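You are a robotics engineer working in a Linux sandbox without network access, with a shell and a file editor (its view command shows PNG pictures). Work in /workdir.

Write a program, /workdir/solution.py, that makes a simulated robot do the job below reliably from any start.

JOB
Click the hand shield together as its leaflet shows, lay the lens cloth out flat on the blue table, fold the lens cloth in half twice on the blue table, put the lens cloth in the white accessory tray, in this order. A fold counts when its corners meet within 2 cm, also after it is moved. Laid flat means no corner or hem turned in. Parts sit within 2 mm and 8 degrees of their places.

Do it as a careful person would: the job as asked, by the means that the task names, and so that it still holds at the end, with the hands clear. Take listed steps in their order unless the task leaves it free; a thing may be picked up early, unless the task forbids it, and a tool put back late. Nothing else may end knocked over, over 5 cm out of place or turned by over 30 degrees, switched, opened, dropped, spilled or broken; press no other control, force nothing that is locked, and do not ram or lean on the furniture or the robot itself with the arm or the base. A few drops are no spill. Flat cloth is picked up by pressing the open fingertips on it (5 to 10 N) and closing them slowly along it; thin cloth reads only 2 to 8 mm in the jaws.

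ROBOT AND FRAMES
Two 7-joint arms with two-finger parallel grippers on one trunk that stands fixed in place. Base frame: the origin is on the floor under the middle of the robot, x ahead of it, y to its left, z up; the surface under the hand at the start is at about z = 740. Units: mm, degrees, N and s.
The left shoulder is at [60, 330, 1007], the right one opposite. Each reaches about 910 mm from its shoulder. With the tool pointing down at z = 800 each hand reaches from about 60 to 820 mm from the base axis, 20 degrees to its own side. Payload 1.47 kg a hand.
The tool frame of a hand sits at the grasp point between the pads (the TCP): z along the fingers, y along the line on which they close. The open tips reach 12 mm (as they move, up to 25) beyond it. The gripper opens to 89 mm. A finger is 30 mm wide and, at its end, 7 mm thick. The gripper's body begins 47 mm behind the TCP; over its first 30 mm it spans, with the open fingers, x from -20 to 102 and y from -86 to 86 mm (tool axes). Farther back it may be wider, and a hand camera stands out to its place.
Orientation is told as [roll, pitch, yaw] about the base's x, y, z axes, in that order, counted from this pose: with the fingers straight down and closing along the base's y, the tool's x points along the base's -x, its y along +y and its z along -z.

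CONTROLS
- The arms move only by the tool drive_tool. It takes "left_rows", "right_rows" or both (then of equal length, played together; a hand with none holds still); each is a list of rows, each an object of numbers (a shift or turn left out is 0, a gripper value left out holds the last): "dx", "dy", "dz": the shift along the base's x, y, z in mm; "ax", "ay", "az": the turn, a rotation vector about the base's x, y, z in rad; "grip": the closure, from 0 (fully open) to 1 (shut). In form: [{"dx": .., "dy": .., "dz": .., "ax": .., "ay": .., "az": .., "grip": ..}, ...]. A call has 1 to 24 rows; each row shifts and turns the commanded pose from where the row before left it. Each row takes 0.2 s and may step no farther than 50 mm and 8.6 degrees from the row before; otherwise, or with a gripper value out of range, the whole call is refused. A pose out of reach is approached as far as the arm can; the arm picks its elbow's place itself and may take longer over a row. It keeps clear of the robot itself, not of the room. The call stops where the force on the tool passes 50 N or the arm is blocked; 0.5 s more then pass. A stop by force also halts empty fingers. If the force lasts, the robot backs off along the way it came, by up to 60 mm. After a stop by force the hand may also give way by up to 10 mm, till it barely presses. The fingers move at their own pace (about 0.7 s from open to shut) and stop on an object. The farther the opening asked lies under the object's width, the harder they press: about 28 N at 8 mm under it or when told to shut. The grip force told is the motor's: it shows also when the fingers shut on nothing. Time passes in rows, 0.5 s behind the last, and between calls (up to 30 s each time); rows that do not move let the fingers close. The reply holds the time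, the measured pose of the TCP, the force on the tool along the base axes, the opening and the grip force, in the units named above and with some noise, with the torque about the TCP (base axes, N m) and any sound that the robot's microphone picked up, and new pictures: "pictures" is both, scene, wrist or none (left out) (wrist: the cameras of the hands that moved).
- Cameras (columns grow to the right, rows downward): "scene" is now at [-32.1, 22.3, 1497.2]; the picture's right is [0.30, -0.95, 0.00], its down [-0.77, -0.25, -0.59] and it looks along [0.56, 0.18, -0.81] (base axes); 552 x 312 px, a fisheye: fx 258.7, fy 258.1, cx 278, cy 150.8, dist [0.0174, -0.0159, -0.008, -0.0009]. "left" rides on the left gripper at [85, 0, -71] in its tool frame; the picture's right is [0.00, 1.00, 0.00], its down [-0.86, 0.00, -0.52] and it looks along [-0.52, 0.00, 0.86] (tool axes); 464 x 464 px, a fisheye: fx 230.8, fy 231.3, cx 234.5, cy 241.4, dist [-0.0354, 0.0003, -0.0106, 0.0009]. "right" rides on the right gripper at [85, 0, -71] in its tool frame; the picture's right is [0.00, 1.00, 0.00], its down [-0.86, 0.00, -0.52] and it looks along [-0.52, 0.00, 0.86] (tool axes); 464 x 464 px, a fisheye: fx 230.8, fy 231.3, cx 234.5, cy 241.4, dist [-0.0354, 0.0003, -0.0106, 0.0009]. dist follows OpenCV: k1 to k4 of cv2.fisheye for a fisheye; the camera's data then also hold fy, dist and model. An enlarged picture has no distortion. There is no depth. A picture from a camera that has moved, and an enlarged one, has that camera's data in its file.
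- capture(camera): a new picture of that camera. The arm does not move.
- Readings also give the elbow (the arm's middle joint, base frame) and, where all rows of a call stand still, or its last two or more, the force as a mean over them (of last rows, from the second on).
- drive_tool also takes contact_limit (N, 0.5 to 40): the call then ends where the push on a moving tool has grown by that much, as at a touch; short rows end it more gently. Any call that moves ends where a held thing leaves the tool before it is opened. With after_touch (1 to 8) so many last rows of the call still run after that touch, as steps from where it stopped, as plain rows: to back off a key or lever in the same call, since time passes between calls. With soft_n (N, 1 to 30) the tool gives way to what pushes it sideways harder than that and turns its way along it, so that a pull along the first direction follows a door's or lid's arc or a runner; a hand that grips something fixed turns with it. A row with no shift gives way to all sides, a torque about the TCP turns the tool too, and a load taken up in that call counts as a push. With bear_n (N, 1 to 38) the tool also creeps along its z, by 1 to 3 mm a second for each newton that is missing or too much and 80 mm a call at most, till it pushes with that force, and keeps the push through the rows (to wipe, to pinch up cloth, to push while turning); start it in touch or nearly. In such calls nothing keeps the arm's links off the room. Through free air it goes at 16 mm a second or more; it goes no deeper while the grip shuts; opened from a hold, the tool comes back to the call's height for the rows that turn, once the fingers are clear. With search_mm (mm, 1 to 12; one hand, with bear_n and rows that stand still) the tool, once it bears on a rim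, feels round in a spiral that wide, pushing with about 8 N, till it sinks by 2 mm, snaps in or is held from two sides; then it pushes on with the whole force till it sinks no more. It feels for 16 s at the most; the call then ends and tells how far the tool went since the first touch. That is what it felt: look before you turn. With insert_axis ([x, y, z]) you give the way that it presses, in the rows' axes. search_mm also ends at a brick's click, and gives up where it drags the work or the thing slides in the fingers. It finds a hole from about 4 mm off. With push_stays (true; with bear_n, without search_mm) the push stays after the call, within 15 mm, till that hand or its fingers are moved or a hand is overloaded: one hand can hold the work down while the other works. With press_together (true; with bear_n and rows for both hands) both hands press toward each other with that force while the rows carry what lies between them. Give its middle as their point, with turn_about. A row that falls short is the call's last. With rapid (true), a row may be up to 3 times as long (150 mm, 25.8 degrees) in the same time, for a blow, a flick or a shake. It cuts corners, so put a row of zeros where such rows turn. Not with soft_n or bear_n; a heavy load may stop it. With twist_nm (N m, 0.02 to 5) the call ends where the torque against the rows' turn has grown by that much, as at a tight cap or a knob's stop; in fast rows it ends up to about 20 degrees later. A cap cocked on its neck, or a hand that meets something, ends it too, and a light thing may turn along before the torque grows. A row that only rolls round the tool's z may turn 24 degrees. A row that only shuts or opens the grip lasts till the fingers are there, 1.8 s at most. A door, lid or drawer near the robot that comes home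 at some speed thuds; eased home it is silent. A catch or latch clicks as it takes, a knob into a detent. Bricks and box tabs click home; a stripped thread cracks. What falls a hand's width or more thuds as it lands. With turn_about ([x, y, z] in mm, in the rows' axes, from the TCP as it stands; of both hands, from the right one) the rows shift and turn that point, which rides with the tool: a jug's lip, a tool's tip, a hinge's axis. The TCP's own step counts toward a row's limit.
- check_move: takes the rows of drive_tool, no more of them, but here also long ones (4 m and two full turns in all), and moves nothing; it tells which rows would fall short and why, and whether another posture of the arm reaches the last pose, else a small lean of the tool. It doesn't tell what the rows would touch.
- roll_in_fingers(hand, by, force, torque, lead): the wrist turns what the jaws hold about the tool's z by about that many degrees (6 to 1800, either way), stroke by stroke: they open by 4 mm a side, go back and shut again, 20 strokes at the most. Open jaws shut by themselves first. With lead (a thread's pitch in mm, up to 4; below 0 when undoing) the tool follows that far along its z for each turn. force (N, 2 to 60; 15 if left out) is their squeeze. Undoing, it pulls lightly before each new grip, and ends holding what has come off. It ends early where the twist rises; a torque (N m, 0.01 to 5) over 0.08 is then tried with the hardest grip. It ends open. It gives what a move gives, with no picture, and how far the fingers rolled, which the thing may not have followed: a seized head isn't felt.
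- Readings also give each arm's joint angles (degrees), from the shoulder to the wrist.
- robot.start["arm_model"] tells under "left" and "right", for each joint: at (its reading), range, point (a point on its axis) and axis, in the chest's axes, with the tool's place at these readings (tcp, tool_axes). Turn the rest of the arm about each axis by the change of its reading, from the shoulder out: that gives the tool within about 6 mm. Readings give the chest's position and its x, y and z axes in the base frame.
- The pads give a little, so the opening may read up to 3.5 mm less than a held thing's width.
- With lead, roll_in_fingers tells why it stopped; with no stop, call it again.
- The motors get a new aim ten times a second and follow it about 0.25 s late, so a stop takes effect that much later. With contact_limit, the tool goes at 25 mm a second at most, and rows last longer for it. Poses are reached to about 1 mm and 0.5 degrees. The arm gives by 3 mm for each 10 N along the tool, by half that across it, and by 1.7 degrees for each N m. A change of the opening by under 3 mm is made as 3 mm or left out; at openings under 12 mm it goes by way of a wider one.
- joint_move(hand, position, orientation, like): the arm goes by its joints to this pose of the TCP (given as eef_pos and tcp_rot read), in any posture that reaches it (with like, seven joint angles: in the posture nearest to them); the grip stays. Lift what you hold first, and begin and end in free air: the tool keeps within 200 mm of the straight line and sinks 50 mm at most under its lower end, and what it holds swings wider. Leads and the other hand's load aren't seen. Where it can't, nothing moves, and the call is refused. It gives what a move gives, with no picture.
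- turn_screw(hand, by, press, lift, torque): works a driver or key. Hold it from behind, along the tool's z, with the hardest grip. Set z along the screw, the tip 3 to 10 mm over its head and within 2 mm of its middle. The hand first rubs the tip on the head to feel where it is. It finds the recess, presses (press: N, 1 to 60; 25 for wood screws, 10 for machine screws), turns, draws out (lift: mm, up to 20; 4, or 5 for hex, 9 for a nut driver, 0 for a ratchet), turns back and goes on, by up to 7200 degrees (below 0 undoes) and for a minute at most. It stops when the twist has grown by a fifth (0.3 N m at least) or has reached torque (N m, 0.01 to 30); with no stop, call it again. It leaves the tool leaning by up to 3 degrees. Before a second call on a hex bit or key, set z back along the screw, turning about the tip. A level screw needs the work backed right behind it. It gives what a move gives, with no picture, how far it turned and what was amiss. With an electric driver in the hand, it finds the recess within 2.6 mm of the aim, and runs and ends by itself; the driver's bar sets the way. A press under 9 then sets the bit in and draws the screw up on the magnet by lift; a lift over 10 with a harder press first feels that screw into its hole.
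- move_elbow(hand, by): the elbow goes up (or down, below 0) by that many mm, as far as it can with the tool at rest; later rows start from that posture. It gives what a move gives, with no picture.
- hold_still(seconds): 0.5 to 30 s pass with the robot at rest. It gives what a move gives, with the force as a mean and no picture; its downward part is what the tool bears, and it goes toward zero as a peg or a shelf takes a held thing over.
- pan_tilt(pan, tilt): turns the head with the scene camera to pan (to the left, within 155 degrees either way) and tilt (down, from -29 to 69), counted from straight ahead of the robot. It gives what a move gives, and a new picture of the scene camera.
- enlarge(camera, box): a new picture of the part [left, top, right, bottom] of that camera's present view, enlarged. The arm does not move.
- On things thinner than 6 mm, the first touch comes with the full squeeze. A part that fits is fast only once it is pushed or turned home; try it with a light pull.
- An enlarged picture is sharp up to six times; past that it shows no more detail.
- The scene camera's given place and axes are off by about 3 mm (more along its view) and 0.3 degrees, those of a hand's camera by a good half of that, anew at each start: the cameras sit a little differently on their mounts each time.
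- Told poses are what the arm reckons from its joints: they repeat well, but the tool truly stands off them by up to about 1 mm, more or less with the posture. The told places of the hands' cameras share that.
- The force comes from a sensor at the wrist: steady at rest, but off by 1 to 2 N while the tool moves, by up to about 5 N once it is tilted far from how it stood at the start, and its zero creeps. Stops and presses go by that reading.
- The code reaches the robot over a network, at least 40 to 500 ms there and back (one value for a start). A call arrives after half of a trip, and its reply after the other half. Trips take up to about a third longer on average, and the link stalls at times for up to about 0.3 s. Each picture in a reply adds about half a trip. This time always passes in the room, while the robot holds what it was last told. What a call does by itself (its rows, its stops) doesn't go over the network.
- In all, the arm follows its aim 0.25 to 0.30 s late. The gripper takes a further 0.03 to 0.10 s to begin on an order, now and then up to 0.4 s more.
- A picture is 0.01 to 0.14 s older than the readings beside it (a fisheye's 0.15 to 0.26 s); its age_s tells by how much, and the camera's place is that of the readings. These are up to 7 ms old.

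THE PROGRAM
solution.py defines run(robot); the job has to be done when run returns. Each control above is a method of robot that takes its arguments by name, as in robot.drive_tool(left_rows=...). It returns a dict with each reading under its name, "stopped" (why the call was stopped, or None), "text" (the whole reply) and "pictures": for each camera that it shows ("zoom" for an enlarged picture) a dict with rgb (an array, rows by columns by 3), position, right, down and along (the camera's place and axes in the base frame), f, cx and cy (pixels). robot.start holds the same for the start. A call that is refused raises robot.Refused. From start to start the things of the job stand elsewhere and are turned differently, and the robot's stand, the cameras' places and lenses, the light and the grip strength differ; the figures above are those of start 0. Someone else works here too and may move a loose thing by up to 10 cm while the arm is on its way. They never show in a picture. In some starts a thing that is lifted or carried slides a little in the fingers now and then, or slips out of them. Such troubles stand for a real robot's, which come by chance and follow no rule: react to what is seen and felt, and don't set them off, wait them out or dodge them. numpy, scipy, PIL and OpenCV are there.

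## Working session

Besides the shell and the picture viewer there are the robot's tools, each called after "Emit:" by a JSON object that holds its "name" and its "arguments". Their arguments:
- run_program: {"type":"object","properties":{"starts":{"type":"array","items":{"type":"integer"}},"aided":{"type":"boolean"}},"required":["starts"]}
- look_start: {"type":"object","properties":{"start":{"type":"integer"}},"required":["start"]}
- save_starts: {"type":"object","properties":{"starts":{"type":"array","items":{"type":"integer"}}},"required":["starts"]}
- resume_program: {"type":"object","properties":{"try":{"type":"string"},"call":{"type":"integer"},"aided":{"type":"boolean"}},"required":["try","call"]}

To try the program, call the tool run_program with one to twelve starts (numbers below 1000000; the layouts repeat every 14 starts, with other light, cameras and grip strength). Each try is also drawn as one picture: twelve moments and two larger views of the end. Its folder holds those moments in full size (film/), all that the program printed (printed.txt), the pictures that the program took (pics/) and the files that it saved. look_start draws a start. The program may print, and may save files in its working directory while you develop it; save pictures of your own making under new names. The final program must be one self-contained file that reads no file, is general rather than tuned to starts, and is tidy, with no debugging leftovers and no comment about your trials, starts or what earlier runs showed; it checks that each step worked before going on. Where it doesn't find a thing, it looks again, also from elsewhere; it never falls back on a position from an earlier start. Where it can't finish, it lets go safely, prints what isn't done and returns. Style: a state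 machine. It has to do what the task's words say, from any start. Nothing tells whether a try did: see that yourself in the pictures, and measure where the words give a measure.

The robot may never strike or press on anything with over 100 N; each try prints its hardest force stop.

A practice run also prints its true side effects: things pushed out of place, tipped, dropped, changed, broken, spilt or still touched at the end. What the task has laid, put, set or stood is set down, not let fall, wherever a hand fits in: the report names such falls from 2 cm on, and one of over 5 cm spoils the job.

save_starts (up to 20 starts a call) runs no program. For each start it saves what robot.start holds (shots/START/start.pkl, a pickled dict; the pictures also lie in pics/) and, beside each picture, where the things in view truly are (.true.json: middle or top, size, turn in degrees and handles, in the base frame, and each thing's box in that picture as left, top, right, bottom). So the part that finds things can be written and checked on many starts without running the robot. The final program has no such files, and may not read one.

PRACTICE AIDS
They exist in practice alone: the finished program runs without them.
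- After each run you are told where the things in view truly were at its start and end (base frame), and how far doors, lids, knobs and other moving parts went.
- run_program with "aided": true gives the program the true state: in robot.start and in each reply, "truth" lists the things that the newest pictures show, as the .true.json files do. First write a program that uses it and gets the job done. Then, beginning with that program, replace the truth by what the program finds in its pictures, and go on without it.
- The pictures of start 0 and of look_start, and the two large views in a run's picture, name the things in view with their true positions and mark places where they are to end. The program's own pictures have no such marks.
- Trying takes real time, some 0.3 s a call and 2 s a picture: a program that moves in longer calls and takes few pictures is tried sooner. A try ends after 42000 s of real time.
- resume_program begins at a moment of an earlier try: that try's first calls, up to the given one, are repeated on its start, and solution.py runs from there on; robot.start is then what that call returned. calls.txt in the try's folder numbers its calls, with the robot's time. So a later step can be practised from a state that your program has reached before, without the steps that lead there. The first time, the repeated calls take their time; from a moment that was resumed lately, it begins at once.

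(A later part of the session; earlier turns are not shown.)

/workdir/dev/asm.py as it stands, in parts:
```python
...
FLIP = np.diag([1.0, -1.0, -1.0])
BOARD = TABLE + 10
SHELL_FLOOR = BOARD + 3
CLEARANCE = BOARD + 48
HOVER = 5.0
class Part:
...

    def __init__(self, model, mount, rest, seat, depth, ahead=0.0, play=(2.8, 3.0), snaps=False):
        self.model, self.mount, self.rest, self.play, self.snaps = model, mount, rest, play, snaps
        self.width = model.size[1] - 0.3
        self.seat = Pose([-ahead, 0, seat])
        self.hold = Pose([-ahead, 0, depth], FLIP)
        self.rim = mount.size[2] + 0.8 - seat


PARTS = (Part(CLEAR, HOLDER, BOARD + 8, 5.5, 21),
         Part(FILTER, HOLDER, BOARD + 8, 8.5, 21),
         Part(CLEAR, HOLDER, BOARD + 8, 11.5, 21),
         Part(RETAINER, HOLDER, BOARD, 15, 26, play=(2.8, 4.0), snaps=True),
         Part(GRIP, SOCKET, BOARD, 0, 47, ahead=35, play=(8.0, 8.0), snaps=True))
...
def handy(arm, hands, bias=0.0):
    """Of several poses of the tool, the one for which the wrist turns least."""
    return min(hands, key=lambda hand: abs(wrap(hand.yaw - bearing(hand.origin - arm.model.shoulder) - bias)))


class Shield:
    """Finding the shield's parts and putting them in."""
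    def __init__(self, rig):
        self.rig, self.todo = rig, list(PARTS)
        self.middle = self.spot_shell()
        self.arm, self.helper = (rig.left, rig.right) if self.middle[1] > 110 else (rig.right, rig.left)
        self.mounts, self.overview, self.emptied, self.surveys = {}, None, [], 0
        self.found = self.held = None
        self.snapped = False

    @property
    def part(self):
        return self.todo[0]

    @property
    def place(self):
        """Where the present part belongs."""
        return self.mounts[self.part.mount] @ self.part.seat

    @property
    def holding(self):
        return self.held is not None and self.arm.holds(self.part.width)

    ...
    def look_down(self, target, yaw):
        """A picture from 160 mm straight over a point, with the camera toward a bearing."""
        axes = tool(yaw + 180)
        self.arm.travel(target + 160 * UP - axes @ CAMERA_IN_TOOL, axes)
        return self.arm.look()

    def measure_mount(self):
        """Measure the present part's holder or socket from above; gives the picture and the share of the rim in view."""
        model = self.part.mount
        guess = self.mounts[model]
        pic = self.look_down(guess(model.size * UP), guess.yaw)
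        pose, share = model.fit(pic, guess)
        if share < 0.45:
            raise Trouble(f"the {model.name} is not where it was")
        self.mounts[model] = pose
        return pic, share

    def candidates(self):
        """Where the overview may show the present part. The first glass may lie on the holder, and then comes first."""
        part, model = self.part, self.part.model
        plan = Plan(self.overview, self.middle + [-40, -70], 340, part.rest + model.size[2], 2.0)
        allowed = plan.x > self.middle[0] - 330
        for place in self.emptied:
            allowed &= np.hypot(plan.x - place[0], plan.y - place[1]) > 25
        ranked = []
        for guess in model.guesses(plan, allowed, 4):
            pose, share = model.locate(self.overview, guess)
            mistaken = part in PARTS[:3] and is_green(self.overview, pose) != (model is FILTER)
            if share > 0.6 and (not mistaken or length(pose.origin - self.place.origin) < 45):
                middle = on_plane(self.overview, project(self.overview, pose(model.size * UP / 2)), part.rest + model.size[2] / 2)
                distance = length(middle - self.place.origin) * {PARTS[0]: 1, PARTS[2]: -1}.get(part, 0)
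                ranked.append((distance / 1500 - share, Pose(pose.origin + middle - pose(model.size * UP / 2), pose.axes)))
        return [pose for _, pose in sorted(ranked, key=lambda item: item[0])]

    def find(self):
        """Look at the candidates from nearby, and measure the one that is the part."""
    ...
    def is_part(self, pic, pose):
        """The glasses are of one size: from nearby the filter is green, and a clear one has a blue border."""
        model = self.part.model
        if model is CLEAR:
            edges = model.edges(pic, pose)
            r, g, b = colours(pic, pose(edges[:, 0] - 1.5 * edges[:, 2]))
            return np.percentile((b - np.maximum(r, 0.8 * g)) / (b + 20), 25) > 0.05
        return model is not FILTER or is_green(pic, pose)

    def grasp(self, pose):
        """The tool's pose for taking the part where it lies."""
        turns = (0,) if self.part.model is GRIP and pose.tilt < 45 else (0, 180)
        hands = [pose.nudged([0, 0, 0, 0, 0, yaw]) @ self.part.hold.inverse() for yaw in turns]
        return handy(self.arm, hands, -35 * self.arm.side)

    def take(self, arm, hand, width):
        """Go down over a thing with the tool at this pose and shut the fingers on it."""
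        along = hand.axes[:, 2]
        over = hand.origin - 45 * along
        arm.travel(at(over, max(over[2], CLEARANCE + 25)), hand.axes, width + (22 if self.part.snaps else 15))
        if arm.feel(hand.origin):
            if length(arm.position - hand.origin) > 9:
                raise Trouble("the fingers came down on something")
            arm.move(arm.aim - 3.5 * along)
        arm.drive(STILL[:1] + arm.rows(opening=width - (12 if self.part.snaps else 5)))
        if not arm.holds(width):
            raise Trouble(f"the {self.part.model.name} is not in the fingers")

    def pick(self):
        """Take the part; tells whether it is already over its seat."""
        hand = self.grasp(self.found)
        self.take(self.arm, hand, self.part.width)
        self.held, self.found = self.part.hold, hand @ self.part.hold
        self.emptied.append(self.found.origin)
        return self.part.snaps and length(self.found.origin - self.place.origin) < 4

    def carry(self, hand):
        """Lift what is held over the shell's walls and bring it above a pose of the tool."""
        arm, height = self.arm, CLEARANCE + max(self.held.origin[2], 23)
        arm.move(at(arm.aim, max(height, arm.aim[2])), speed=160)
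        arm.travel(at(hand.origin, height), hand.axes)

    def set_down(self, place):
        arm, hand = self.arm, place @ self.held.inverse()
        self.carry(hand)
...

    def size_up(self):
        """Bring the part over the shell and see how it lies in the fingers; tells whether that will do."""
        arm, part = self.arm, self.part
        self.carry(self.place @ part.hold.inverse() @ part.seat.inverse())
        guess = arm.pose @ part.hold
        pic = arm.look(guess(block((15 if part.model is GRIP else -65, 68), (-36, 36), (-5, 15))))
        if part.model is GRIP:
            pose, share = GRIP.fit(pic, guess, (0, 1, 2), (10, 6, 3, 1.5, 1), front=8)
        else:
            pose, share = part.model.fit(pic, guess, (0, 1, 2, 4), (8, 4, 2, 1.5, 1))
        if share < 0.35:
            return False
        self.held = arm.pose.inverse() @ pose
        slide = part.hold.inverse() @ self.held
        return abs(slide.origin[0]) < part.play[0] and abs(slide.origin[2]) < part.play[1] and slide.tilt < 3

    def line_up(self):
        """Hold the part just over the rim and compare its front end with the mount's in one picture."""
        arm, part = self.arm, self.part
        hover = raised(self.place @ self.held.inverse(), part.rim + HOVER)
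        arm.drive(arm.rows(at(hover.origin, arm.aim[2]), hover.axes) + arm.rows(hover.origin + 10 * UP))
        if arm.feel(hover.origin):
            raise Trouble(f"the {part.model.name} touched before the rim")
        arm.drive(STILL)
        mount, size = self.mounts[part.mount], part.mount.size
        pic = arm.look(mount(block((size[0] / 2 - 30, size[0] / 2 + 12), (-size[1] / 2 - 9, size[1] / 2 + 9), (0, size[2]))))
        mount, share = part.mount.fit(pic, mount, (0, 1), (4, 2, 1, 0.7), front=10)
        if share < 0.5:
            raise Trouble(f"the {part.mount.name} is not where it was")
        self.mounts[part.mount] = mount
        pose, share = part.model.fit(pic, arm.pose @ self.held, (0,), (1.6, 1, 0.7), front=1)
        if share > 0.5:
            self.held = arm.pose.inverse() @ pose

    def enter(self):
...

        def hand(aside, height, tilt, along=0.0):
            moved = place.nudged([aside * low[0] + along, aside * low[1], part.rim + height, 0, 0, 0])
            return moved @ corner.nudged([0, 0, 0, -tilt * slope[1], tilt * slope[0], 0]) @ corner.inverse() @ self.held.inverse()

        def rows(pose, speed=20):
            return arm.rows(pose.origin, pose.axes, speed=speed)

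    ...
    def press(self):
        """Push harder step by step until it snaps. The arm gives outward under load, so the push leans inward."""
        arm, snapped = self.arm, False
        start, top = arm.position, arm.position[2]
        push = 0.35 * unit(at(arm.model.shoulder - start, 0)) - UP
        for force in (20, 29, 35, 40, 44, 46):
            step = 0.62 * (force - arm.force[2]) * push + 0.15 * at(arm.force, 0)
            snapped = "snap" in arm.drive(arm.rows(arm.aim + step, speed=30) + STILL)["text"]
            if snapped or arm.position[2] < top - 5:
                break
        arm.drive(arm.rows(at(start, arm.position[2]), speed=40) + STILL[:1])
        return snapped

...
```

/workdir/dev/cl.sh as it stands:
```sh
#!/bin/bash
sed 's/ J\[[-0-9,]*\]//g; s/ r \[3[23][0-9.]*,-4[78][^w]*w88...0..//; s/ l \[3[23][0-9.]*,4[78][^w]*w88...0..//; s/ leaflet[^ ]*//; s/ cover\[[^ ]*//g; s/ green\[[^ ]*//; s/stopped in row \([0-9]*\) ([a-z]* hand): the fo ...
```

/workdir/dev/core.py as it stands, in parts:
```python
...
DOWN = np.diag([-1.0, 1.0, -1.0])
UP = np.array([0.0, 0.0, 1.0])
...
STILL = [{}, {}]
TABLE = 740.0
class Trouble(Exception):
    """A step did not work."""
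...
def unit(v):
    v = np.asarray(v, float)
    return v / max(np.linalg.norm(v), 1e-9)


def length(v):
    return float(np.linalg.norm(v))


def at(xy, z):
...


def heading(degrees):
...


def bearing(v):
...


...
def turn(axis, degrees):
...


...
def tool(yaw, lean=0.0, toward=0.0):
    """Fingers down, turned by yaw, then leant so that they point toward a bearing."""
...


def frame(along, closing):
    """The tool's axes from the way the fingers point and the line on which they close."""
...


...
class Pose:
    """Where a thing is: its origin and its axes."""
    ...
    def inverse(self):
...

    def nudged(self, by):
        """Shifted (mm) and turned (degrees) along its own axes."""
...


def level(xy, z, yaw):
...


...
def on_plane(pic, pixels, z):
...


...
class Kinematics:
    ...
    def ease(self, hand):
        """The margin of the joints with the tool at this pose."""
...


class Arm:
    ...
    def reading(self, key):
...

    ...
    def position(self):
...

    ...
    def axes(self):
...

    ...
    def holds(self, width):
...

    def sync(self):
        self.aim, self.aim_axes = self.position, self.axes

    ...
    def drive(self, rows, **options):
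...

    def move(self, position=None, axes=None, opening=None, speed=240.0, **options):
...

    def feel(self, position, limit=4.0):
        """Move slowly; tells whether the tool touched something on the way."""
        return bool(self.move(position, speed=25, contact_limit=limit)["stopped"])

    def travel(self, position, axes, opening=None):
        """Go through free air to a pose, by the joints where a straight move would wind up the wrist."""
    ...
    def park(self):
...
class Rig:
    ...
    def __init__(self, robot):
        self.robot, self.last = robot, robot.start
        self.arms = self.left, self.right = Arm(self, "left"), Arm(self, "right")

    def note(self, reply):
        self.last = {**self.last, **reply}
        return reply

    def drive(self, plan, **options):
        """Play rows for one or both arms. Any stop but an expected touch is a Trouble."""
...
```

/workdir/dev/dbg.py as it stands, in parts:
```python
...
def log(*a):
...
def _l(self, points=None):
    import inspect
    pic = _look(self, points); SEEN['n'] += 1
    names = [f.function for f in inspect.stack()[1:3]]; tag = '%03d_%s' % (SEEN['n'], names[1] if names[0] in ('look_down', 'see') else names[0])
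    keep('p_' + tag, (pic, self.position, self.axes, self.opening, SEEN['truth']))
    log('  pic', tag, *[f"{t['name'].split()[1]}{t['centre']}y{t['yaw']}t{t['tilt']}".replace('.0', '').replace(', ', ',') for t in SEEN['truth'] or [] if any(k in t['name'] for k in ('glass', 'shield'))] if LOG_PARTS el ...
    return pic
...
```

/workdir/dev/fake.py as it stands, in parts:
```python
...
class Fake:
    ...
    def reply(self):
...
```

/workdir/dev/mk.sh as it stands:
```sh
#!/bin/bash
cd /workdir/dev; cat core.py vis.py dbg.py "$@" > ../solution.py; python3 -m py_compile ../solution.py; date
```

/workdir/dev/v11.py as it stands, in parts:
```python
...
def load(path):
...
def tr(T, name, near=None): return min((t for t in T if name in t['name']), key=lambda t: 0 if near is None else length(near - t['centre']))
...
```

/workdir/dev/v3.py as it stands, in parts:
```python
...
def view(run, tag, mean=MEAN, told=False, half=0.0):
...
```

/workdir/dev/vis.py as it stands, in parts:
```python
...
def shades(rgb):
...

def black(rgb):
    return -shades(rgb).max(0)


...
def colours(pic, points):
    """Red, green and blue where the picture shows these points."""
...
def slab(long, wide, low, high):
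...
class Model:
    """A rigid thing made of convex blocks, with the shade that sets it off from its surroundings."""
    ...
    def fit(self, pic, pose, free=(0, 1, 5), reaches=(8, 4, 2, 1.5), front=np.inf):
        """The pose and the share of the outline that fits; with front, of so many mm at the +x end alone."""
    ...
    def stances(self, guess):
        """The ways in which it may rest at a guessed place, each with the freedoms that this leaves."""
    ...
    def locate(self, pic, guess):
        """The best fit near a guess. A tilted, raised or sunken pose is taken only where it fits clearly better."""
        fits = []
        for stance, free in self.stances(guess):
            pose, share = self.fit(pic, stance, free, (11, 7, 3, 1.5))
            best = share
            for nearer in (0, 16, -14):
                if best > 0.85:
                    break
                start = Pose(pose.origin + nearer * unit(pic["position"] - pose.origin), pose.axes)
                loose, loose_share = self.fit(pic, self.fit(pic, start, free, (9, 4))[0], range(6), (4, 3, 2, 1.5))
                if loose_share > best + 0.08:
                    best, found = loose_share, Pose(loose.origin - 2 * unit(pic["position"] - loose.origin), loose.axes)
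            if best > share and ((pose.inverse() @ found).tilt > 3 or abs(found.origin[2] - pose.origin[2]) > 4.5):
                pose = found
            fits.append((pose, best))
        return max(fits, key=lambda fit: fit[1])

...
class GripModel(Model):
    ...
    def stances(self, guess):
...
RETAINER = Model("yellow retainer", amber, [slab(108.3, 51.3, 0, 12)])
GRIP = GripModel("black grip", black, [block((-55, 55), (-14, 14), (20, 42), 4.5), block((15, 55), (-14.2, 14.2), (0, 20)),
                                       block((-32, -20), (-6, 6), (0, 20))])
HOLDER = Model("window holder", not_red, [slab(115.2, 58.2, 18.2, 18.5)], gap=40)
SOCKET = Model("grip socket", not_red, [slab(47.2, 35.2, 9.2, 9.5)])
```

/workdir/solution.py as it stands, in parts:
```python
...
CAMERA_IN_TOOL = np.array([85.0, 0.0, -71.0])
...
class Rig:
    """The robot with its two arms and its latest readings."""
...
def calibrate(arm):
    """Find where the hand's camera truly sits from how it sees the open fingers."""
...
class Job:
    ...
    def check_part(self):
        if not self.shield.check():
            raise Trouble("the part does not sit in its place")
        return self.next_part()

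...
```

View /workdir/pics/m.png

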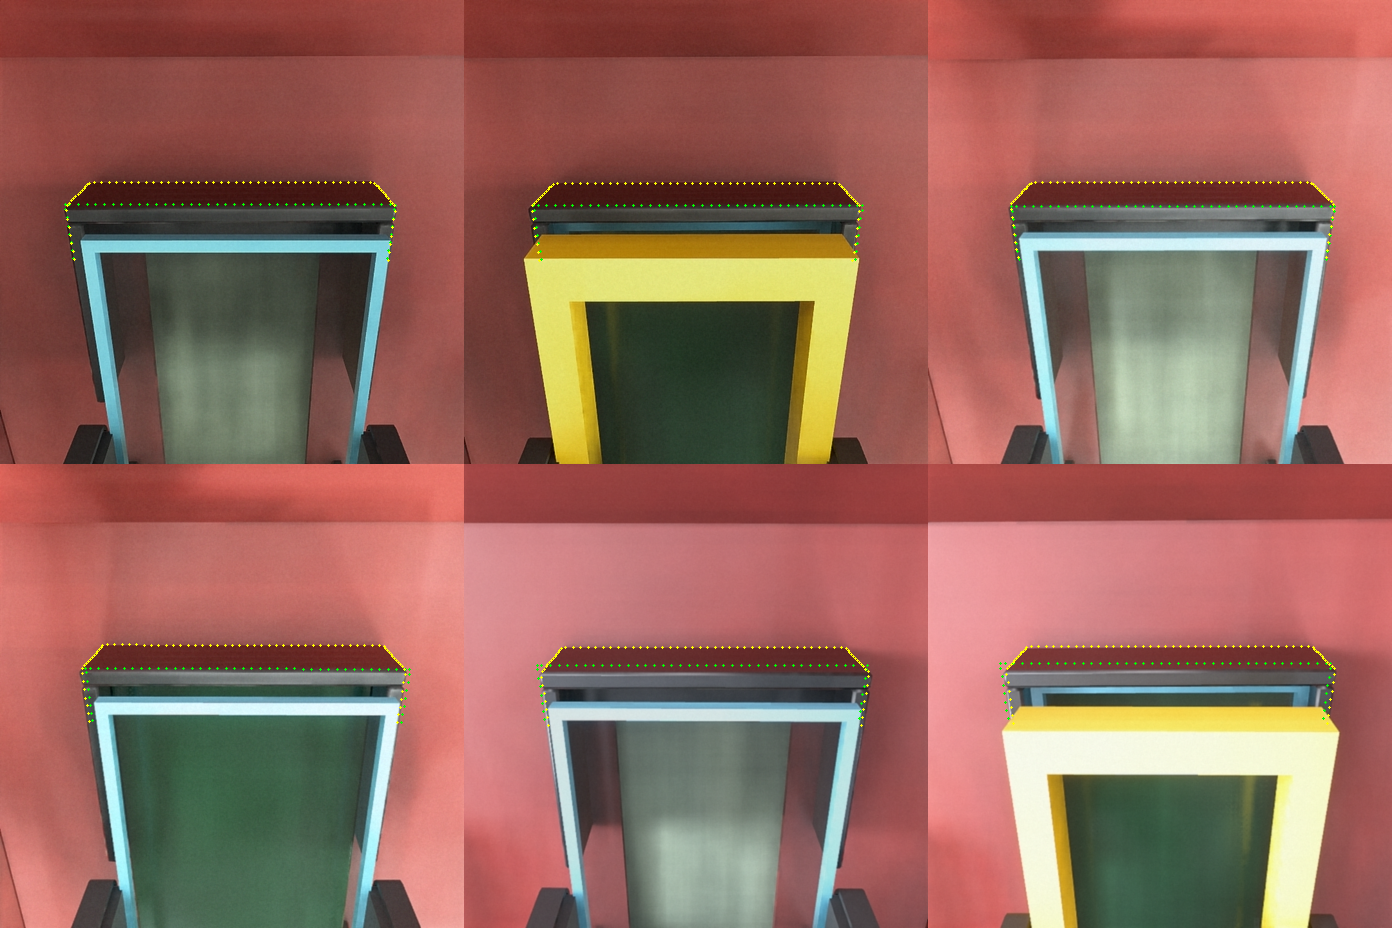

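```bash
cd /workdir/dev; cp asm.py asm_029.py; cp vis.py vis_029.py; cp core.py core_029.py
python3 - <<'E'
import re
def sub(path, old, new, count=1):
    s=open(path).read(); assert s.count(old)>=1, old; open(path,'w').write(s.replace(old,new,count))
sub('vis.py','''def black(rgb):''','''def dull(rgb):
    r, g, _ = shades(rgb)
    return g - 1.5 * r


def black(rgb):''')
sub('vis.py','''SOCKET = Model("grip socket", not_red, [slab(47.2, 35.2, 9.2, 9.5)])''','''SOCKET = Model("grip socket", dull, [slab(47.2, 35.2, 0, 9.5)])''')
sub('vis.py','''        fits = []
        for stance, free in self.stances(guess):
            pose, share = self.fit(pic, stance, free, (11, 7, 3, 1.5))
            best = share
''','''        fits = []
        resting = [(*self.fit(pic, stance, free, (11, 7, 3, 1.5)), free) for stance, free in self.stances(guess)]
        for pose, share, free in sorted(resting, key=lambda fit: -fit[1])[:2]:
            best = share
''')
sub('core.py','''    def feel(self''',open('home_in.txt').read()+'''    def feel(self''')
E
cat > t8.py <<'E'
from v11 import *
import time
for run in sorted(glob.glob('/workdir/runs/02[89]_start*')):
    for f in sorted(glob.glob(run+'/p_*.pkl')):
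        pic,P,R,w,T=pickle.load(open(f,'rb')); 
        try: t=tr(T,'hand sh')
        except: continue
        c=np.array(t['centre']); a=t['yaw']+90; g=level(c[:2]-54*heading(a),753,a)
        if 'line_up' in f and w<35: p,sh=SOCKET.fit(pic,g.nudged([2,-1,0,0,0,0]),(0,1),(4,2,1,.7),front=10)
        elif 'measure' in f and length(pic['position'][:2]-g.origin[:2])<25: p,sh=SOCKET.fit(pic,g.nudged([3,4,0,0,0,2]))
        elif 'find' in f and P[2]>862:
            q=tr(T,'grip'); t0=time.time(); m=on_plane(pic,[234,241-231*.545],771)
            near=length(m[:2]-np.array(q['centre'])[:2])<90
            p,sh=GRIP.locate(pic,level(np.array(q['centre'])[:2]+[3,3] if near else m[:2]+[60,0],750,bearing(R[:,0])))
            col=np.median(colours(pic,p([[x,0,30] for x in range(-45,46,10)])),axis=1)
            print(run[-11:],f[-12:-9],'GRIP',near,q['centre'],q['tilt'],p([0,0,21]),'tilt %.0f s %.2f'%(p.tilt,sh),col,'%.1fs'%(time.time()-t0)); continue
        else: continue
        d=g.inverse()@p; print(run[-11:],f.split('/')[-1],d.origin[:2],round(d.yaw,1),round(sh,2))
E
./mk.sh asm.py top_asm.py; python3 t8.py
```

```text
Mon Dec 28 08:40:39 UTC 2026
029_start42 p_019_measure_mount.pkl [ 0.91 -0.18] -0.5 1.0
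029_start42 020 GRIP False [346.0, 214.0, 762.0] 104 [360.52   4.52 774.66] tilt 13 s 0.48 [162.5  157.74 128.26] 1.2s
029_start42 021 GRIP True [346.0, 214.0, 762.0] 104 [346.27 214.81 759.02] tilt 97 s 0.80 [84.43 85.57 83.13] 1.2s
029_start42 024 GRIP False [293.0, -481.0, 1009.0] 104 [599.26 194.15 779.98] tilt 18 s 0.68 [35.69 55.95 36.92] 1.1s
029_start42 027 GRIP False [294.0, -480.0, 1009.0] 104 [610.69 191.93 781.29] tilt 12 s 0.69 [34.74 52.44 34.52] 1.2s
029_start42 030 GRIP False [294.0, -480.0, 1009.0] 103 [622.71 192.81 780.17] tilt 14 s 0.73 [35.39 54.05 36.39] 1.1s
029_start42 033 GRIP False [294.0, -480.0, 1009.0] 103 [624.9  223.42 787.47] tilt 1 s 0.72 [37.23 55.75 36.05] 1.2s
029_start42 036 GRIP False [294.0, -480.0, 1009.0] 103 [631.74 193.52 779.65] tilt 12 s 0.70 [39.84 60.93 40.05] 1.2s
029_start42 039 GRIP False [294.0, -480.0, 1009.0] 102 [642.56 193.27 779.69] tilt 8 s 0.67 [34.13 50.7  34.28] 1.2s
029_start44 p_023_measure_mount.pkl [ 0.52 -0.42] -0.4 1.0
029_start44 024 GRIP True [384.0, 205.0, 771.0] 0 [384.58 204.4  771.  ] tilt 0 s 0.96 [78.44 79.99 79.78] 0.9s
029_start44 p_026_line_up.pkl [-0.54 -0.66] 0.0 0.9
029_start46 p_019_measure_mount.pkl [ 0.94 -0.24] -0.2 1.0
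029_start46 020 GRIP True [434.0, 55.0, 771.0] 0 [434.85  53.77 771.  ] tilt 0 s 0.98 [50.53 51.71 54.61] 0.9s
029_start46 p_022_line_up.pkl [-0.28 -0.09] -0.0 0.82
029_start52 p_019_measure_mount.pkl [ 1.4  -0.18] -0.6 1.0
029_start52 020 GRIP True [374.0, 258.0, 764.0] 90 [375.17 257.39 764.  ] tilt 90 s 0.88 [76.52 76.93 77.17] 0.9s
029_start52 p_022_measure_mount.pkl [ 1.14 -0.2 ] -0.5 1.0
029_start52 023 GRIP True [387.0, 206.0, 771.0] 0 [387.74 206.22 771.  ] tilt 0 s 0.94 [67.22 67.65 67.45] 0.9s
029_start52 p_025_line_up.pkl [ 0.12 -0.51] 0.0 0.98
029_start53 p_021_measure_mount.pkl [ 0.1  -0.16] -0.1 1.0
029_start53 022 GRIP False [442.0, -91.0, 771.0] 0 [449.4   10.22 764.  ] tilt 90 s 0.34 [204.78 200.9  169.29] 1.2s
029_start53 023 GRIP False [442.0, -91.0, 771.0] 0 [ 646.85 -240.43  750.43] tilt 89 s 0.47 [189.78 186.43 158.36] 1.2s
029_start53 026 GRIP True [442.0, -91.0, 771.0] 0 [441.63 -90.8  771.  ] tilt 0 s 0.95 [72.85 74.92 76.13] 1.0s
029_start53 p_028_line_up.pkl [-0.78 -0.95] 0.0 0.9
029_start53 p_031_measure_mount.pkl [0.18 0.05] 0.1 1.0
029_start53 032 GRIP True [440.0, -94.0, 771.0] 0 [440.66 -93.29 771.  ] tilt 0 s 0.96 [72.51 74.   75.62] 0.9s
029_start53 p_034_line_up.pkl [-0.59 -1.07] 0.0 0.92
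```

```bash
cd /workdir/dev; T=1 W=230 ./cl.sh 029_start49 | grep -v locate | tail -32; grep -h "heard" ../runs/02[4-9]*/log.txt | sed 's/.*heard/heard/' | sort | uniq -c; python3 -c "
import json;print([ (t['name'],{k:v for k,v in t.items() if k not in ('name','box')}) for t in json.load(open('/workdir/shots/0/pics/000_scene.true.json'))][:3])" 2>&1 | cut -c1-900
```

```text
t188.1 r [654.2,7.4,795.1] [0.0,0.1,-90.9] F[0.3,-0.4,0.6] T[0.07,0.05,0.0] w72.7/0.0  
t189.5 r [654.2,7.3,796.0] [-0.1,0.1,-90.9] F[-0.8,-0.1,0.9] T[0.03,0.08,0.01] w51.1/27.9  
== SEAT_PART
t190.7 TOUCH1
t192.5 r [654.1,7.1,795.9] [0.1,0.3,-90.9] F[3.2,1.3,13.0] T[-0.05,0.44,0.02] w51.1/28.2  
t194.1 r [653.8,7.0,795.5] [0.9,0.6,-90.8] F[-0.2,-0.1,25.2] T[-0.13,0.31,0.06] w51.1/27.9  
t195.6 r [653.5,6.8,794.9] [1.5,1.1,-90.7] F[-1.7,-0.1,30.5] T[0.01,0.18,-0.01] w51.1/27.7  
t197.2 r [653.6,6.8,791.4] [1.9,1.3,-90.7] F[0.8,0.6,31.6] T[0.07,0.11,0.0] w51.1/27.8  
t198.8 r [653.2,7.1,786.7] [2.1,1.4,-90.7] F[4.1,2.8,34.2] T[0.03,0.14,0.01] w51.1/27.8  
t200.8 r [654.9,7.1,787.2] [0.5,0.4,-90.6] F[-2.3,-1.6,2.2] T[0.28,-0.19,0.1] w50.9/27.5  
!! the yellow retainer does not snap in
== LINE_UP
t202.0 r [654.3,7.2,823.6] [0.2,0.1,-90.8] F[0.6,0.0,-2.4] T[0.01,0.0,0.01] w50.9/28.1  
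t203.4 r [652.4,10.0,823.7] [-0.3,-0.2,-90.7] F[0.4,0.1,-2.2] T[-0.01,-0.02,0.0] w50.9/27.8  
  pic 028_size_up glass[652,11,811]y89t1 shield[434,5,771]y0t0 shield[605,11,803]y-91t1
    fit yellow retainer [652.3   9.1 806.4] yaw 89.3 moved [-0.85  0.01  8.66] [ 0.   0.3 -0. ] share 0.85
!! slid
== PUT_BACK
t204.8  
t206.1 r [653.2,8.6,820.6] [-0.3,-0.2,-90.8] F[-0.1,-0.1,-2.2] T[0.0,-0.09,0.0] w50.9/28.1  
t207.2 r [652.9,8.6,801.5] [-0.2,0.1,-90.7] F[0.2,-0.2,-2.6] T[0.03,-0.05,0.01] w50.9/27.7  
t209.0 r [653.2,8.1,788.1] [-0.2,0.2,-90.8] F[0.0,-0.8,-1.8] T[0.11,-0.09,-0.01] w50.9/28.1 TOUCH5
t210.5 r [653.3,8.3,842.1] [-0.3,0.1,-90.8] F[0.2,-0.5,-0.1] T[0.08,0.03,0.02] w63.1/0.0  
== SURVEY
t213.9 r [449.2,-8.4,1027.3] [-0.1,7.9,179.9] F[0.1,-0.4,0.3] T[0.06,0.02,0.01] w70.1/0.0  
  pic 029_survey glass[653,9,774]y89t0 shield[434,5,771]y0t0 shield[606,10,766]y-91t0
t218.5 r [643.4,-79.7,860.6] [0.0,-0.4,-91.9] F[0.0,-0.2,0.4] T[0.05,0.01,0.01] w70.1/0.0  
  pic 030_measure_mount glass[653,9,774]y89t0 shield[434,5,771]y0t0 shield[606,10,766]y-91t0
    fit window holder [642.5   8.4 753. ] yaw 89.2 moved [3.31 3.52 0.  ] [0. 0. 1.] share 0.38
!! the window holder is not where it was
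t220.2 r [643.1,-79.0,843.6] [0.0,-0.3,-92.0] F[-0.2,-0.2,0.4] T[0.05,-0.03,0.0] w82.1/0.1  
t221.6 r [642.8,-79.0,843.1] [0.0,-0.4,-92.0] F[0.2,-0.4,0.2] T[0.06,0.03,0.01] w82.1/0.0  
     14 heard: snap
      1 heard: snap | stops so far: 1, the hardest at 50 N
Traceback (most recent call last):
  File "<string>", line 2, in <module>
    import json;print([ (t['name'],{k:v for k,v in t.items() if k not in ('name','box')}) for t in json.load(open('/workdir/shots/0/pics/000_scene.true.json'))][:3])
                         ~^^^^^^^^
TypeError: string indices must be integers, not 'str'
```

```bash
cd /workdir/dev; python3 - <<'E'
def sub(path, old, new, count=1):
    s=open(path).read(); assert s.count(old)>=1, old; open(path,'w').write(s.replace(old,new,count))
def between(path, a, b, new):
    s=open(path).read(); i=s.index(a); j=s.index(b,i) if b else len(s); open(path,'w').write(s[:i]+new+s[j:])
A='asm.py'
sub(A,'play=(2.8, 3.0), snaps=False','play=(1.9, 3.0), snaps=False')
sub(A,'''        self.mounts, self.overview, self.emptied, self.surveys = {}, None, [], 0
        self.found = self.held = None
        self.snapped = False
''','''        self.mounts, self.overview, self.emptied, self.surveys = {}, None, [], 0
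        self.found = self.held = None
        self.homes, self.tare, self.fast = {}, 0.0, False
''')
between(A,'    def measure_mount(self):','    def candidates','''    def move_mounts(self, model, pose):
        change = pose @ self.mounts[model].inverse()
        self.mounts = {key: change @ mount for key, mount in self.mounts.items()}

    def measure(self, model):
        """Measure the holder, if need be by the retainer in it, or the socket: the picture and the share of the rim in view."""
        guess = self.mounts[model]
        pic = self.look_down(guess(model.size * UP), guess.yaw)
        pose, rim = model.fit(pic, guess)
        share = rim
        if model is HOLDER and rim < 0.7:
            retainer, cover = RETAINER.fit(pic, guess @ PARTS[3].seat, reaches=(16, 8, 4, 2, 1.5))
            if cover > 0.7:
                pose, share = retainer @ PARTS[3].seat.inverse(), cover
        if share > 0.5:
            self.move_mounts(model, pose)
        elif model is HOLDER:
            raise Trouble("the window holder is not where it was")
        return pic, rim

''')
sub(A,'''        part, model = self.part, self.part.model
        for pose in self.candidates():''','''        part, model = self.part, self.part.model
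        if part.mount is SOCKET:
            self.measure(SOCKET)
        for pose in self.candidates():''')
sub(A,'''        """The glasses are of one size: from nearby the filter is green, and a clear one has a blue border."""
        model = self.part.model
''','''        """Tell by colour what the outline leaves open: a clear glass has a blue border, and the grip is grey all over."""
        model = self.part.model
        if model is GRIP:
            shade = np.median(colours(pic, pose([[x, 0, 30] for x in range(-45, 46, 10)])), axis=1)
            return shade.max() < min(1.25 * shade.min() + 4, 150)
''')
between(A,'    def take(self','    def carry(self','''    def take(self, arm, hand, width):
        """Go down over a thing with the tool at this pose and shut the fingers on it."""
        along = hand.axes[:, 2]
        over = hand.origin - 45 * along
        arm.travel(at(over, max(over[2], CLEARANCE + 25)), hand.axes, width + (22 if self.part.snaps else 15))
        self.tare = arm.force[2]
        if arm.feel(hand.origin):
            if length(arm.position - hand.origin) > 9:
                raise Trouble("the fingers came down on something")
            arm.move(arm.aim - 3.5 * along)
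        elif not self.part.snaps:
            arm.drive(STILL)
            arm.home_in(hand)
        arm.drive(STILL[:1] + arm.rows(opening=width - (12 if self.part.snaps else 5)))
        if not arm.holds(width):
            raise Trouble(f"the {self.part.model.name} is not in the fingers")

    def pick(self):
        """Take the part; tells whether it is already over its seat."""
        hand = self.grasp(self.found)
        offset = length(self.found.origin - self.place.origin)
        if offset > 60 or self.arm not in self.homes:
            self.homes[self.arm] = hand
        self.take(self.arm, hand, self.part.width)
        self.held = self.part.hold
        self.emptied.append(self.found.origin)
        return self.part.snaps and offset < 4

''')
between(A,'    def carry(self','    def size_up(self','''    def carry(self, arm, hand):
        """Lift what is held over the shell's walls and bring it above a pose of the tool."""
        height = CLEARANCE + max(self.part.hold.origin[2], 23)
        arm.move(at(arm.aim, max(height, arm.aim[2])), speed=160)
        arm.travel(at(hand.origin, height), hand.axes)

    def put_back(self, arm):
        """Set down what an arm holds where that came from."""
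        hand = self.homes[arm]
        self.carry(arm, hand)
        arm.move(hand.origin + 20 * UP)
        arm.feel(hand.origin - 14 * UP, 2.5)
        self.let_go(arm)

    def let_go(self, arm):
        self.held = None
        arm.drive(arm.rows(opening=arm.opening + 12) + arm.rows(at(arm.aim, max(arm.aim[2], CLEARANCE + 45))))

    def stand_up(self):
        """The helper lifts the fallen grip by one end and hands it over, to be set down on its foot."""
        arm, helper, lying = self.arm, self.helper, self.found
        side_up = np.sign(lying.axes[2, 1])
        ends = [Pose([x, 13 * side_up, 21], frame(np.array([0, -side_up, 0]), UP * np.sign(x) * side_up)) for x in (-26, 35)]
        lying = Pose(lying([0, 0, 21]), turn(UP, lying.yaw) @ turn([1, 0, 0], 90 * side_up)).nudged([0, 0, -21, 0, 0, 0])
        hand = handy(helper, [lying @ end for end in ends])
        giving = lying.inverse() @ hand
        taking = Pose([-35, 0, 47], FLIP if giving.origin[0] < 0 else DOWN).inverse()
        meetings = [level([430, 40 * arm.side], TABLE + 200, yaw + 90 * (1 + arm.side * side_up))
                    .nudged([0, 0, 0, 45 * side_up, 0, 0]) for yaw in (-25, 25)]
        meeting = max(meetings, key=lambda grip: min(helper.model.ease(grip @ giving), arm.model.ease(grip @ taking)))
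        front = self.mounts[SOCKET].nudged([-116, 0, BOARD - SHELL_FLOOR, 0, 0, 0])
        self.homes = {helper: hand, arm: handy(arm, [front.nudged([0, 0, 0, 0, 0, yaw]) @ taking for yaw in (90, -90)])}
        arm.park()
        self.take(helper, hand, GRIP.size[2] + 2.5)
        helper.move(helper.aim + 90 * UP)
        giving = meeting @ giving
        helper.travel(giving.origin, giving.axes)
        self.take(arm, meeting @ taking, self.part.width)
        helper.drive(helper.rows(opening=72) + helper.rows(helper.aim - 90 * giving.axes[:, 2]))
        helper.park()
        self.put_back(arm)

''')
sub(A,'self.carry(self.place @ part.hold','self.carry(arm, self.place @ part.hold')
sub(A,'''        self.mounts[part.mount] = mount
        pose, share''','''        self.move_mounts(part.mount, mount)
        pose, share''')
between(A,'        def hand(aside',None,'''        def rows(aside, height, tilt, speed=20):
            moved = place.nudged([aside * low[0] + along, aside * low[1], part.rim + height, 0, 0, 0])
            hand = moved @ corner.nudged([0, 0, 0, -tilt * slope[1], tilt * slope[0], 0]) @ corner.inverse() @ self.held.inverse()
            return arm.rows(hand.origin, hand.axes, speed=speed)

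        along = 0.0 if part.snaps else (part.hold.inverse() @ self.held).origin[0] / 2
        free_force, free_torque = arm.force, arm.torque
        approach = rows(-1.5, HOVER, 1) + STILL[:1]
        for aside, tilt in ((-1.5, 1), (1.2, 0)):
            arm.drive(approach + rows(aside, -3.5, tilt, 6 + 14 * tilt) + STILL)
            for tries in range(6, -1, -1):
                force = arm.force - free_force
                if force[2] < 2 or part.model is RETAINER:
                    break
                if not tries:
                    raise Trouble(f"the {part.model.name} does not go in")
                torque = arm.torque - free_torque - np.cross(-self.held.origin[2] * UP, force)
                height = -3.5 + min(0.6 * (force[2] - 1), 5)
                relief = rows(aside, height, tilt)
                along += (1.6 if tries % 2 else 2.0) * np.sign(torque @ place.axes[:, 1])
                arm.drive(relief + STILL[:1] + rows(aside, height, tilt, 4) + STILL[:1] + rows(aside, -3.5, tilt) + STILL)
            approach = rows(1.5, -3.5, 1, 8) + STILL[:1] if tilt else []

    def seat(self):
        """Lower the part to its seat, and press it home if it is one that snaps in."""
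        arm, part = self.arm, self.part
        depth = (self.place @ self.held.inverse()).origin[2]
        arm.feel(arm.aim - (arm.position[2] - depth + 3) * UP, 3.0)
        if arm.position[2] > depth + 4.5:
            raise Trouble(f"the {part.model.name} jams")
        self.fast = part.snaps and self.press()
        if part.snaps and not self.fast:
            raise Trouble(f"the {part.model.name} does not snap in")
        self.let_go(arm)

    def press(self):
        """Push harder step by step until it snaps; failing that sound, try whether a light pull lifts the shell."""
        arm = self.arm
        start, top = arm.position, arm.position[2]
        push = 0.35 * unit(at(arm.model.shoulder - start, 0)) - UP
        for force in (20, 29, 35, 40, 44, 46):
            arm.move(arm.aim + 0.62 * (force - arm.force[2]) * push + 0.15 * at(arm.force, 0), speed=30)
            arm.drive(STILL[:1]) if False else None
            if self.rig.snapped or arm.position[2] < top - 5:
                break
        start = at(start, arm.position[2])
        arm.drive(arm.rows(start, speed=40) + STILL[:1])
        if self.rig.snapped:
            return True
        arm.drive(arm.rows(start + 6 * UP, speed=20) + 2 * STILL)
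        hangs = arm.force[2] < self.tare - 1.7
        arm.feel(start, 2.5)
        return hangs

    def sits(self):
        """Look whether the present part is in its place. A glass that sits leaves the rim free."""
        model = self.part.model
        pic, rim = self.measure(HOLDER)
        if not self.part.snaps:
            return rim > 0.88 and self.is_part(pic, self.place)
        if not (self.fast or self.rig.snapped):
            return False
        if model is GRIP:
            pic = self.look_down(self.place([0, 55, 30]), self.place.yaw)
        pose, share = model.fit(pic, self.place, reaches=(5, 3, 1.8))
        error = self.place.inverse() @ pose
        return share > 0.6 and length(error.origin) < 5 and abs(error.yaw) < 5

    def check(self):
        """Tick the present part off if it sits."""
        done = self.sits()
        if done:
            self.todo.pop(0)
            self.homes, self.fast, self.rig.snapped = {}, False, False
        return done
''')
sub(A,'''            arm.move(arm.aim + 0.62 * (force - arm.force[2]) * push + 0.15 * at(arm.force, 0), speed=30)
            arm.drive(STILL[:1]) if False else None
''','''            step = 0.62 * (force - arm.force[2]) * push + 0.15 * at(arm.force, 0)
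            arm.drive(arm.rows(arm.aim + step, speed=30) + STILL)
''')
sub(A,'''        push = 0.35 * unit(at(arm.model.shoulder - start, 0)) - UP
''','''        push = 0.35 * unit(at(arm.model.shoulder - start, 0)) - UP  # the arm gives outward under load
''')
sub('core.py','''        self.robot, self.last = robot, robot.start
''','''        self.robot, self.last, self.snapped = robot, robot.start, False
''')
sub('core.py','''        self.last = {**self.last, **reply}
''','''        self.last = {**self.last, **reply}
        self.snapped |= "snap" in reply["text"]
''')
sub('core.py','''    def sync(self):''','''    @property
    def loaded(self):
        return self.opening > 15 and self.reading("grasp_force") > 6

    def sync(self):''')
E
sed -n '/    def enter/,/    def seat/p' asm.py
```

```text
    def enter(self):
        """Dip one side or corner below the rim, slide it against the wall, which centres the light shell, and level."""
        arm, part, place = self.arm, self.part, self.place
        inside = part.mount.size[:2] - 7
        low = np.sign((place.origin - arm.model.shoulder) @ place.axes)[:2] * [part.snaps, 1]
        corner = Pose(at(low * inside / 2, 0) - at(part.seat.origin, 0))
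        slope = np.degrees(5 * low / inside)

        def rows(aside, height, tilt, speed=20):
            moved = place.nudged([aside * low[0] + along, aside * low[1], part.rim + height, 0, 0, 0])
            hand = moved @ corner.nudged([0, 0, 0, -tilt * slope[1], tilt * slope[0], 0]) @ corner.inverse() @ self.held.inverse()
            return arm.rows(hand.origin, hand.axes, speed=speed)

        along = 0.0 if part.snaps else (part.hold.inverse() @ self.held).origin[0] / 2
        free_force, free_torque = arm.force, arm.torque
        approach = rows(-1.5, HOVER, 1) + STILL[:1]
        for aside, tilt in ((-1.5, 1), (1.2, 0)):
            arm.drive(approach + rows(aside, -3.5, tilt, 6 + 14 * tilt) + STILL)
            for tries in range(6, -1, -1):
                force = arm.force - free_force
                if force[2] < 2 or part.model is RETAINER:
                    break
                if not tries:
                    raise Trouble(f"the {part.model.name} does not go in")
                torque = arm.torque - free_torque - np.cross(-self.held.origin[2] * UP, force)
                height = -3.5 + min(0.6 * (force[2] - 1), 5)
                relief = rows(aside, height, tilt)
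                along += (1.6 if tries % 2 else 2.0) * np.sign(torque @ place.axes[:, 1])
                arm.drive(relief + STILL[:1] + rows(aside, height, tilt, 4) + STILL[:1] + rows(aside, -3.5, tilt) + STILL)
            approach = rows(1.5, -3.5, 1, 8) + STILL[:1] if tilt else []

    def seat(self):
```

```bash
cd /workdir/dev; python3 - <<'E'
def sub(path, old, new, count=1):
    s=open(path).read(); assert s.count(old)>=1, old; open(path,'w').write(s.replace(old,new,count))
def between(path, a, b, new):
    s=open(path).read(); i=s.index(a); j=s.index(b,i) if b else len(s); open(path,'w').write(s[:i]+new+s[j:])
A='asm.py'
between(A,'        def rows(aside, height','    def seat(self','''        def rows(aside, tilt, speed, height=-3.5):
            moved = place.nudged([aside * low[0], aside * low[1], part.rim + height, 0, 0, 0])
            hand = moved @ corner.nudged([0, 0, 0, -tilt * slope[1], tilt * slope[0], 0]) @ corner.inverse() @ self.held.inverse()
            return arm.rows(hand.origin, hand.axes, speed=speed) + STILL[:1]

        free = arm.force, arm.torque
        arm.drive(rows(-1.5, 1, 20, HOVER) + rows(-1.5, 1, 20) + STILL[:1])
        self.ease_in(*free)
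        arm.drive(rows(1.5, 1, 8) + rows(1.2, 0, 6) + STILL[:1])
        self.ease_in(*free)

    def ease_in(self, free_force, free_torque):
        """While an end of the part or a finger bears on the rim, slide lightly away from there and push on."""
        arm, axes = self.arm, self.place.axes
        slides = [1.0, 1.0, 1.4, 1.4, 1.8, 1.8]
        while arm.force[2] - free_force[2] > 2 and self.part.model is not RETAINER:
            if not slides:
                raise Trouble(f"the {self.part.model.name} does not go in")
            force = arm.force - free_force
            torque = arm.torque - free_torque + np.cross(self.held.origin[2] * UP, force)
            slide, relief = slides.pop() * np.sign(torque @ axes[:, 1]), 0.6 * (force[2] - 1) * UP
            arm.drive(arm.rows(arm.aim + relief) + STILL[:1] + arm.rows(arm.aim + slide * axes[:, 0], speed=4) + STILL[:1]
                      + arm.rows(arm.aim - relief, speed=20) + STILL)
            self.held = self.held.nudged([-slide, 0, 0, 0, 0, 0])

''')
sub(A,'''            self.held = arm.pose.inverse() @ pose

    def enter''','''            self.held = arm.pose.inverse() @ pose
        if not part.snaps:  # the fingers have as little play in the holder's gaps as the glass has: share it
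            self.held = self.held.nudged([-(part.hold.inverse() @ self.held).origin[0] / 2, 0, 0, 0, 0, 0])

    def enter''')
E
cat > top_asm.py <<'E'
State = Enum("State", "PREPARE SURVEY FIND_PART STAND_GRIP_UP PICK_PART LINE_UP SEAT_PART CHECK_PART CLEAR_HANDS DONE GIVE_UP")


class Job:
    def __init__(self, robot):
        self.rig, self.shield, self.troubles, self.tries = Rig(robot), None, 0, 0

    def run(self):
        state = State.PREPARE
        while state not in (State.DONE, State.GIVE_UP):
            try:
                log('==', state.name)
                state = getattr(self, state.name.lower())()
            except (Trouble, self.rig.robot.Refused) as trouble:
                print(state.name, trouble); log('!!', trouble)
                state = self.recover(state)
        print(state.name, self.rig.last['t'])

    def prepare(self):
        for arm in self.rig.arms:
            calibrate(arm); log('lens', arm.name, np.round(arm.eye - CAMERA_IN_TOOL, 2))
        self.shield = Shield(self.rig)
        self.shield.helper.park()
        return State.SURVEY

    def survey(self):
        if self.troubles >= 9:
            return State.GIVE_UP
        self.shield.survey()
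        self.shield.check()
        return self.next_part()

    def next_part(self):
        return State.FIND_PART if self.shield.todo else State.DONE

    def find_part(self):
        self.shield.find()
        return State.STAND_GRIP_UP if self.shield.part.model is GRIP and self.shield.found.tilt > 45 else State.PICK_PART

    def stand_grip_up(self):
        self.shield.stand_up()
        return State.SURVEY

    def pick_part(self):
        self.tries = 0
        return State.SEAT_PART if self.shield.pick() else State.LINE_UP

    def line_up(self):
        self.tries += 1
        if not self.shield.size_up():
            self.tries = 3
            raise Trouble("the part has slid in the fingers")
        self.shield.line_up()
        self.shield.enter()
        return State.SEAT_PART

    def seat_part(self):
        self.shield.seat()
        return State.CHECK_PART

    def check_part(self):
        if not self.shield.check():
            raise Trouble("the part does not sit in its place")
        return self.next_part()

    def clear_hands(self):
        shield = self.shield
        for arm in (shield.arm, shield.helper):
            if self.rig.snapped or not arm.loaded or (arm is shield.arm and shield.helper.loaded):
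                shield.let_go(arm)
            else:
                shield.put_back(arm)
            if arm is shield.helper or shield.helper.loaded:
                arm.park()
        return State.SURVEY

    def recover(self, state):
        self.troubles += 1
        for arm in self.rig.arms:
            arm.sync()
        if self.troubles > 14:
            return State.GIVE_UP
        again = state in (State.LINE_UP, State.SEAT_PART) and self.shield.holding and not self.rig.snapped
        return State.LINE_UP if again and self.tries < 3 else State.CLEAR_HANDS


def run(robot):
    Job(robot).run()
E
sed -i "s/names\[0\] in ('look_down', 'see')/names[0] in ('look_down', 'see')/" dbg.py
./mk.sh asm.py top_asm.py; python3 -m pyflakes ../solution.py 2>&1 | head; grep -n "measure_mount\|self.snapped\|set_down" asm.py
```

```text
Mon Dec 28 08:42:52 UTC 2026
python3.13: No module named pyflakes
```

```bash
cd /workdir/dev; python3 - <<'E'
s=open('asm.py').read()
s=s.replace("arm.rows(at(arm.aim, max(arm.aim[2], CLEARANCE + 45))))","arm.rows(arm.aim - 65 * arm.aim_axes[:, 2]))")
open('asm.py','w').write(s)
E
./mk.sh asm.py top_asm.py
```

```text
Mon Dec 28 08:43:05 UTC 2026
```

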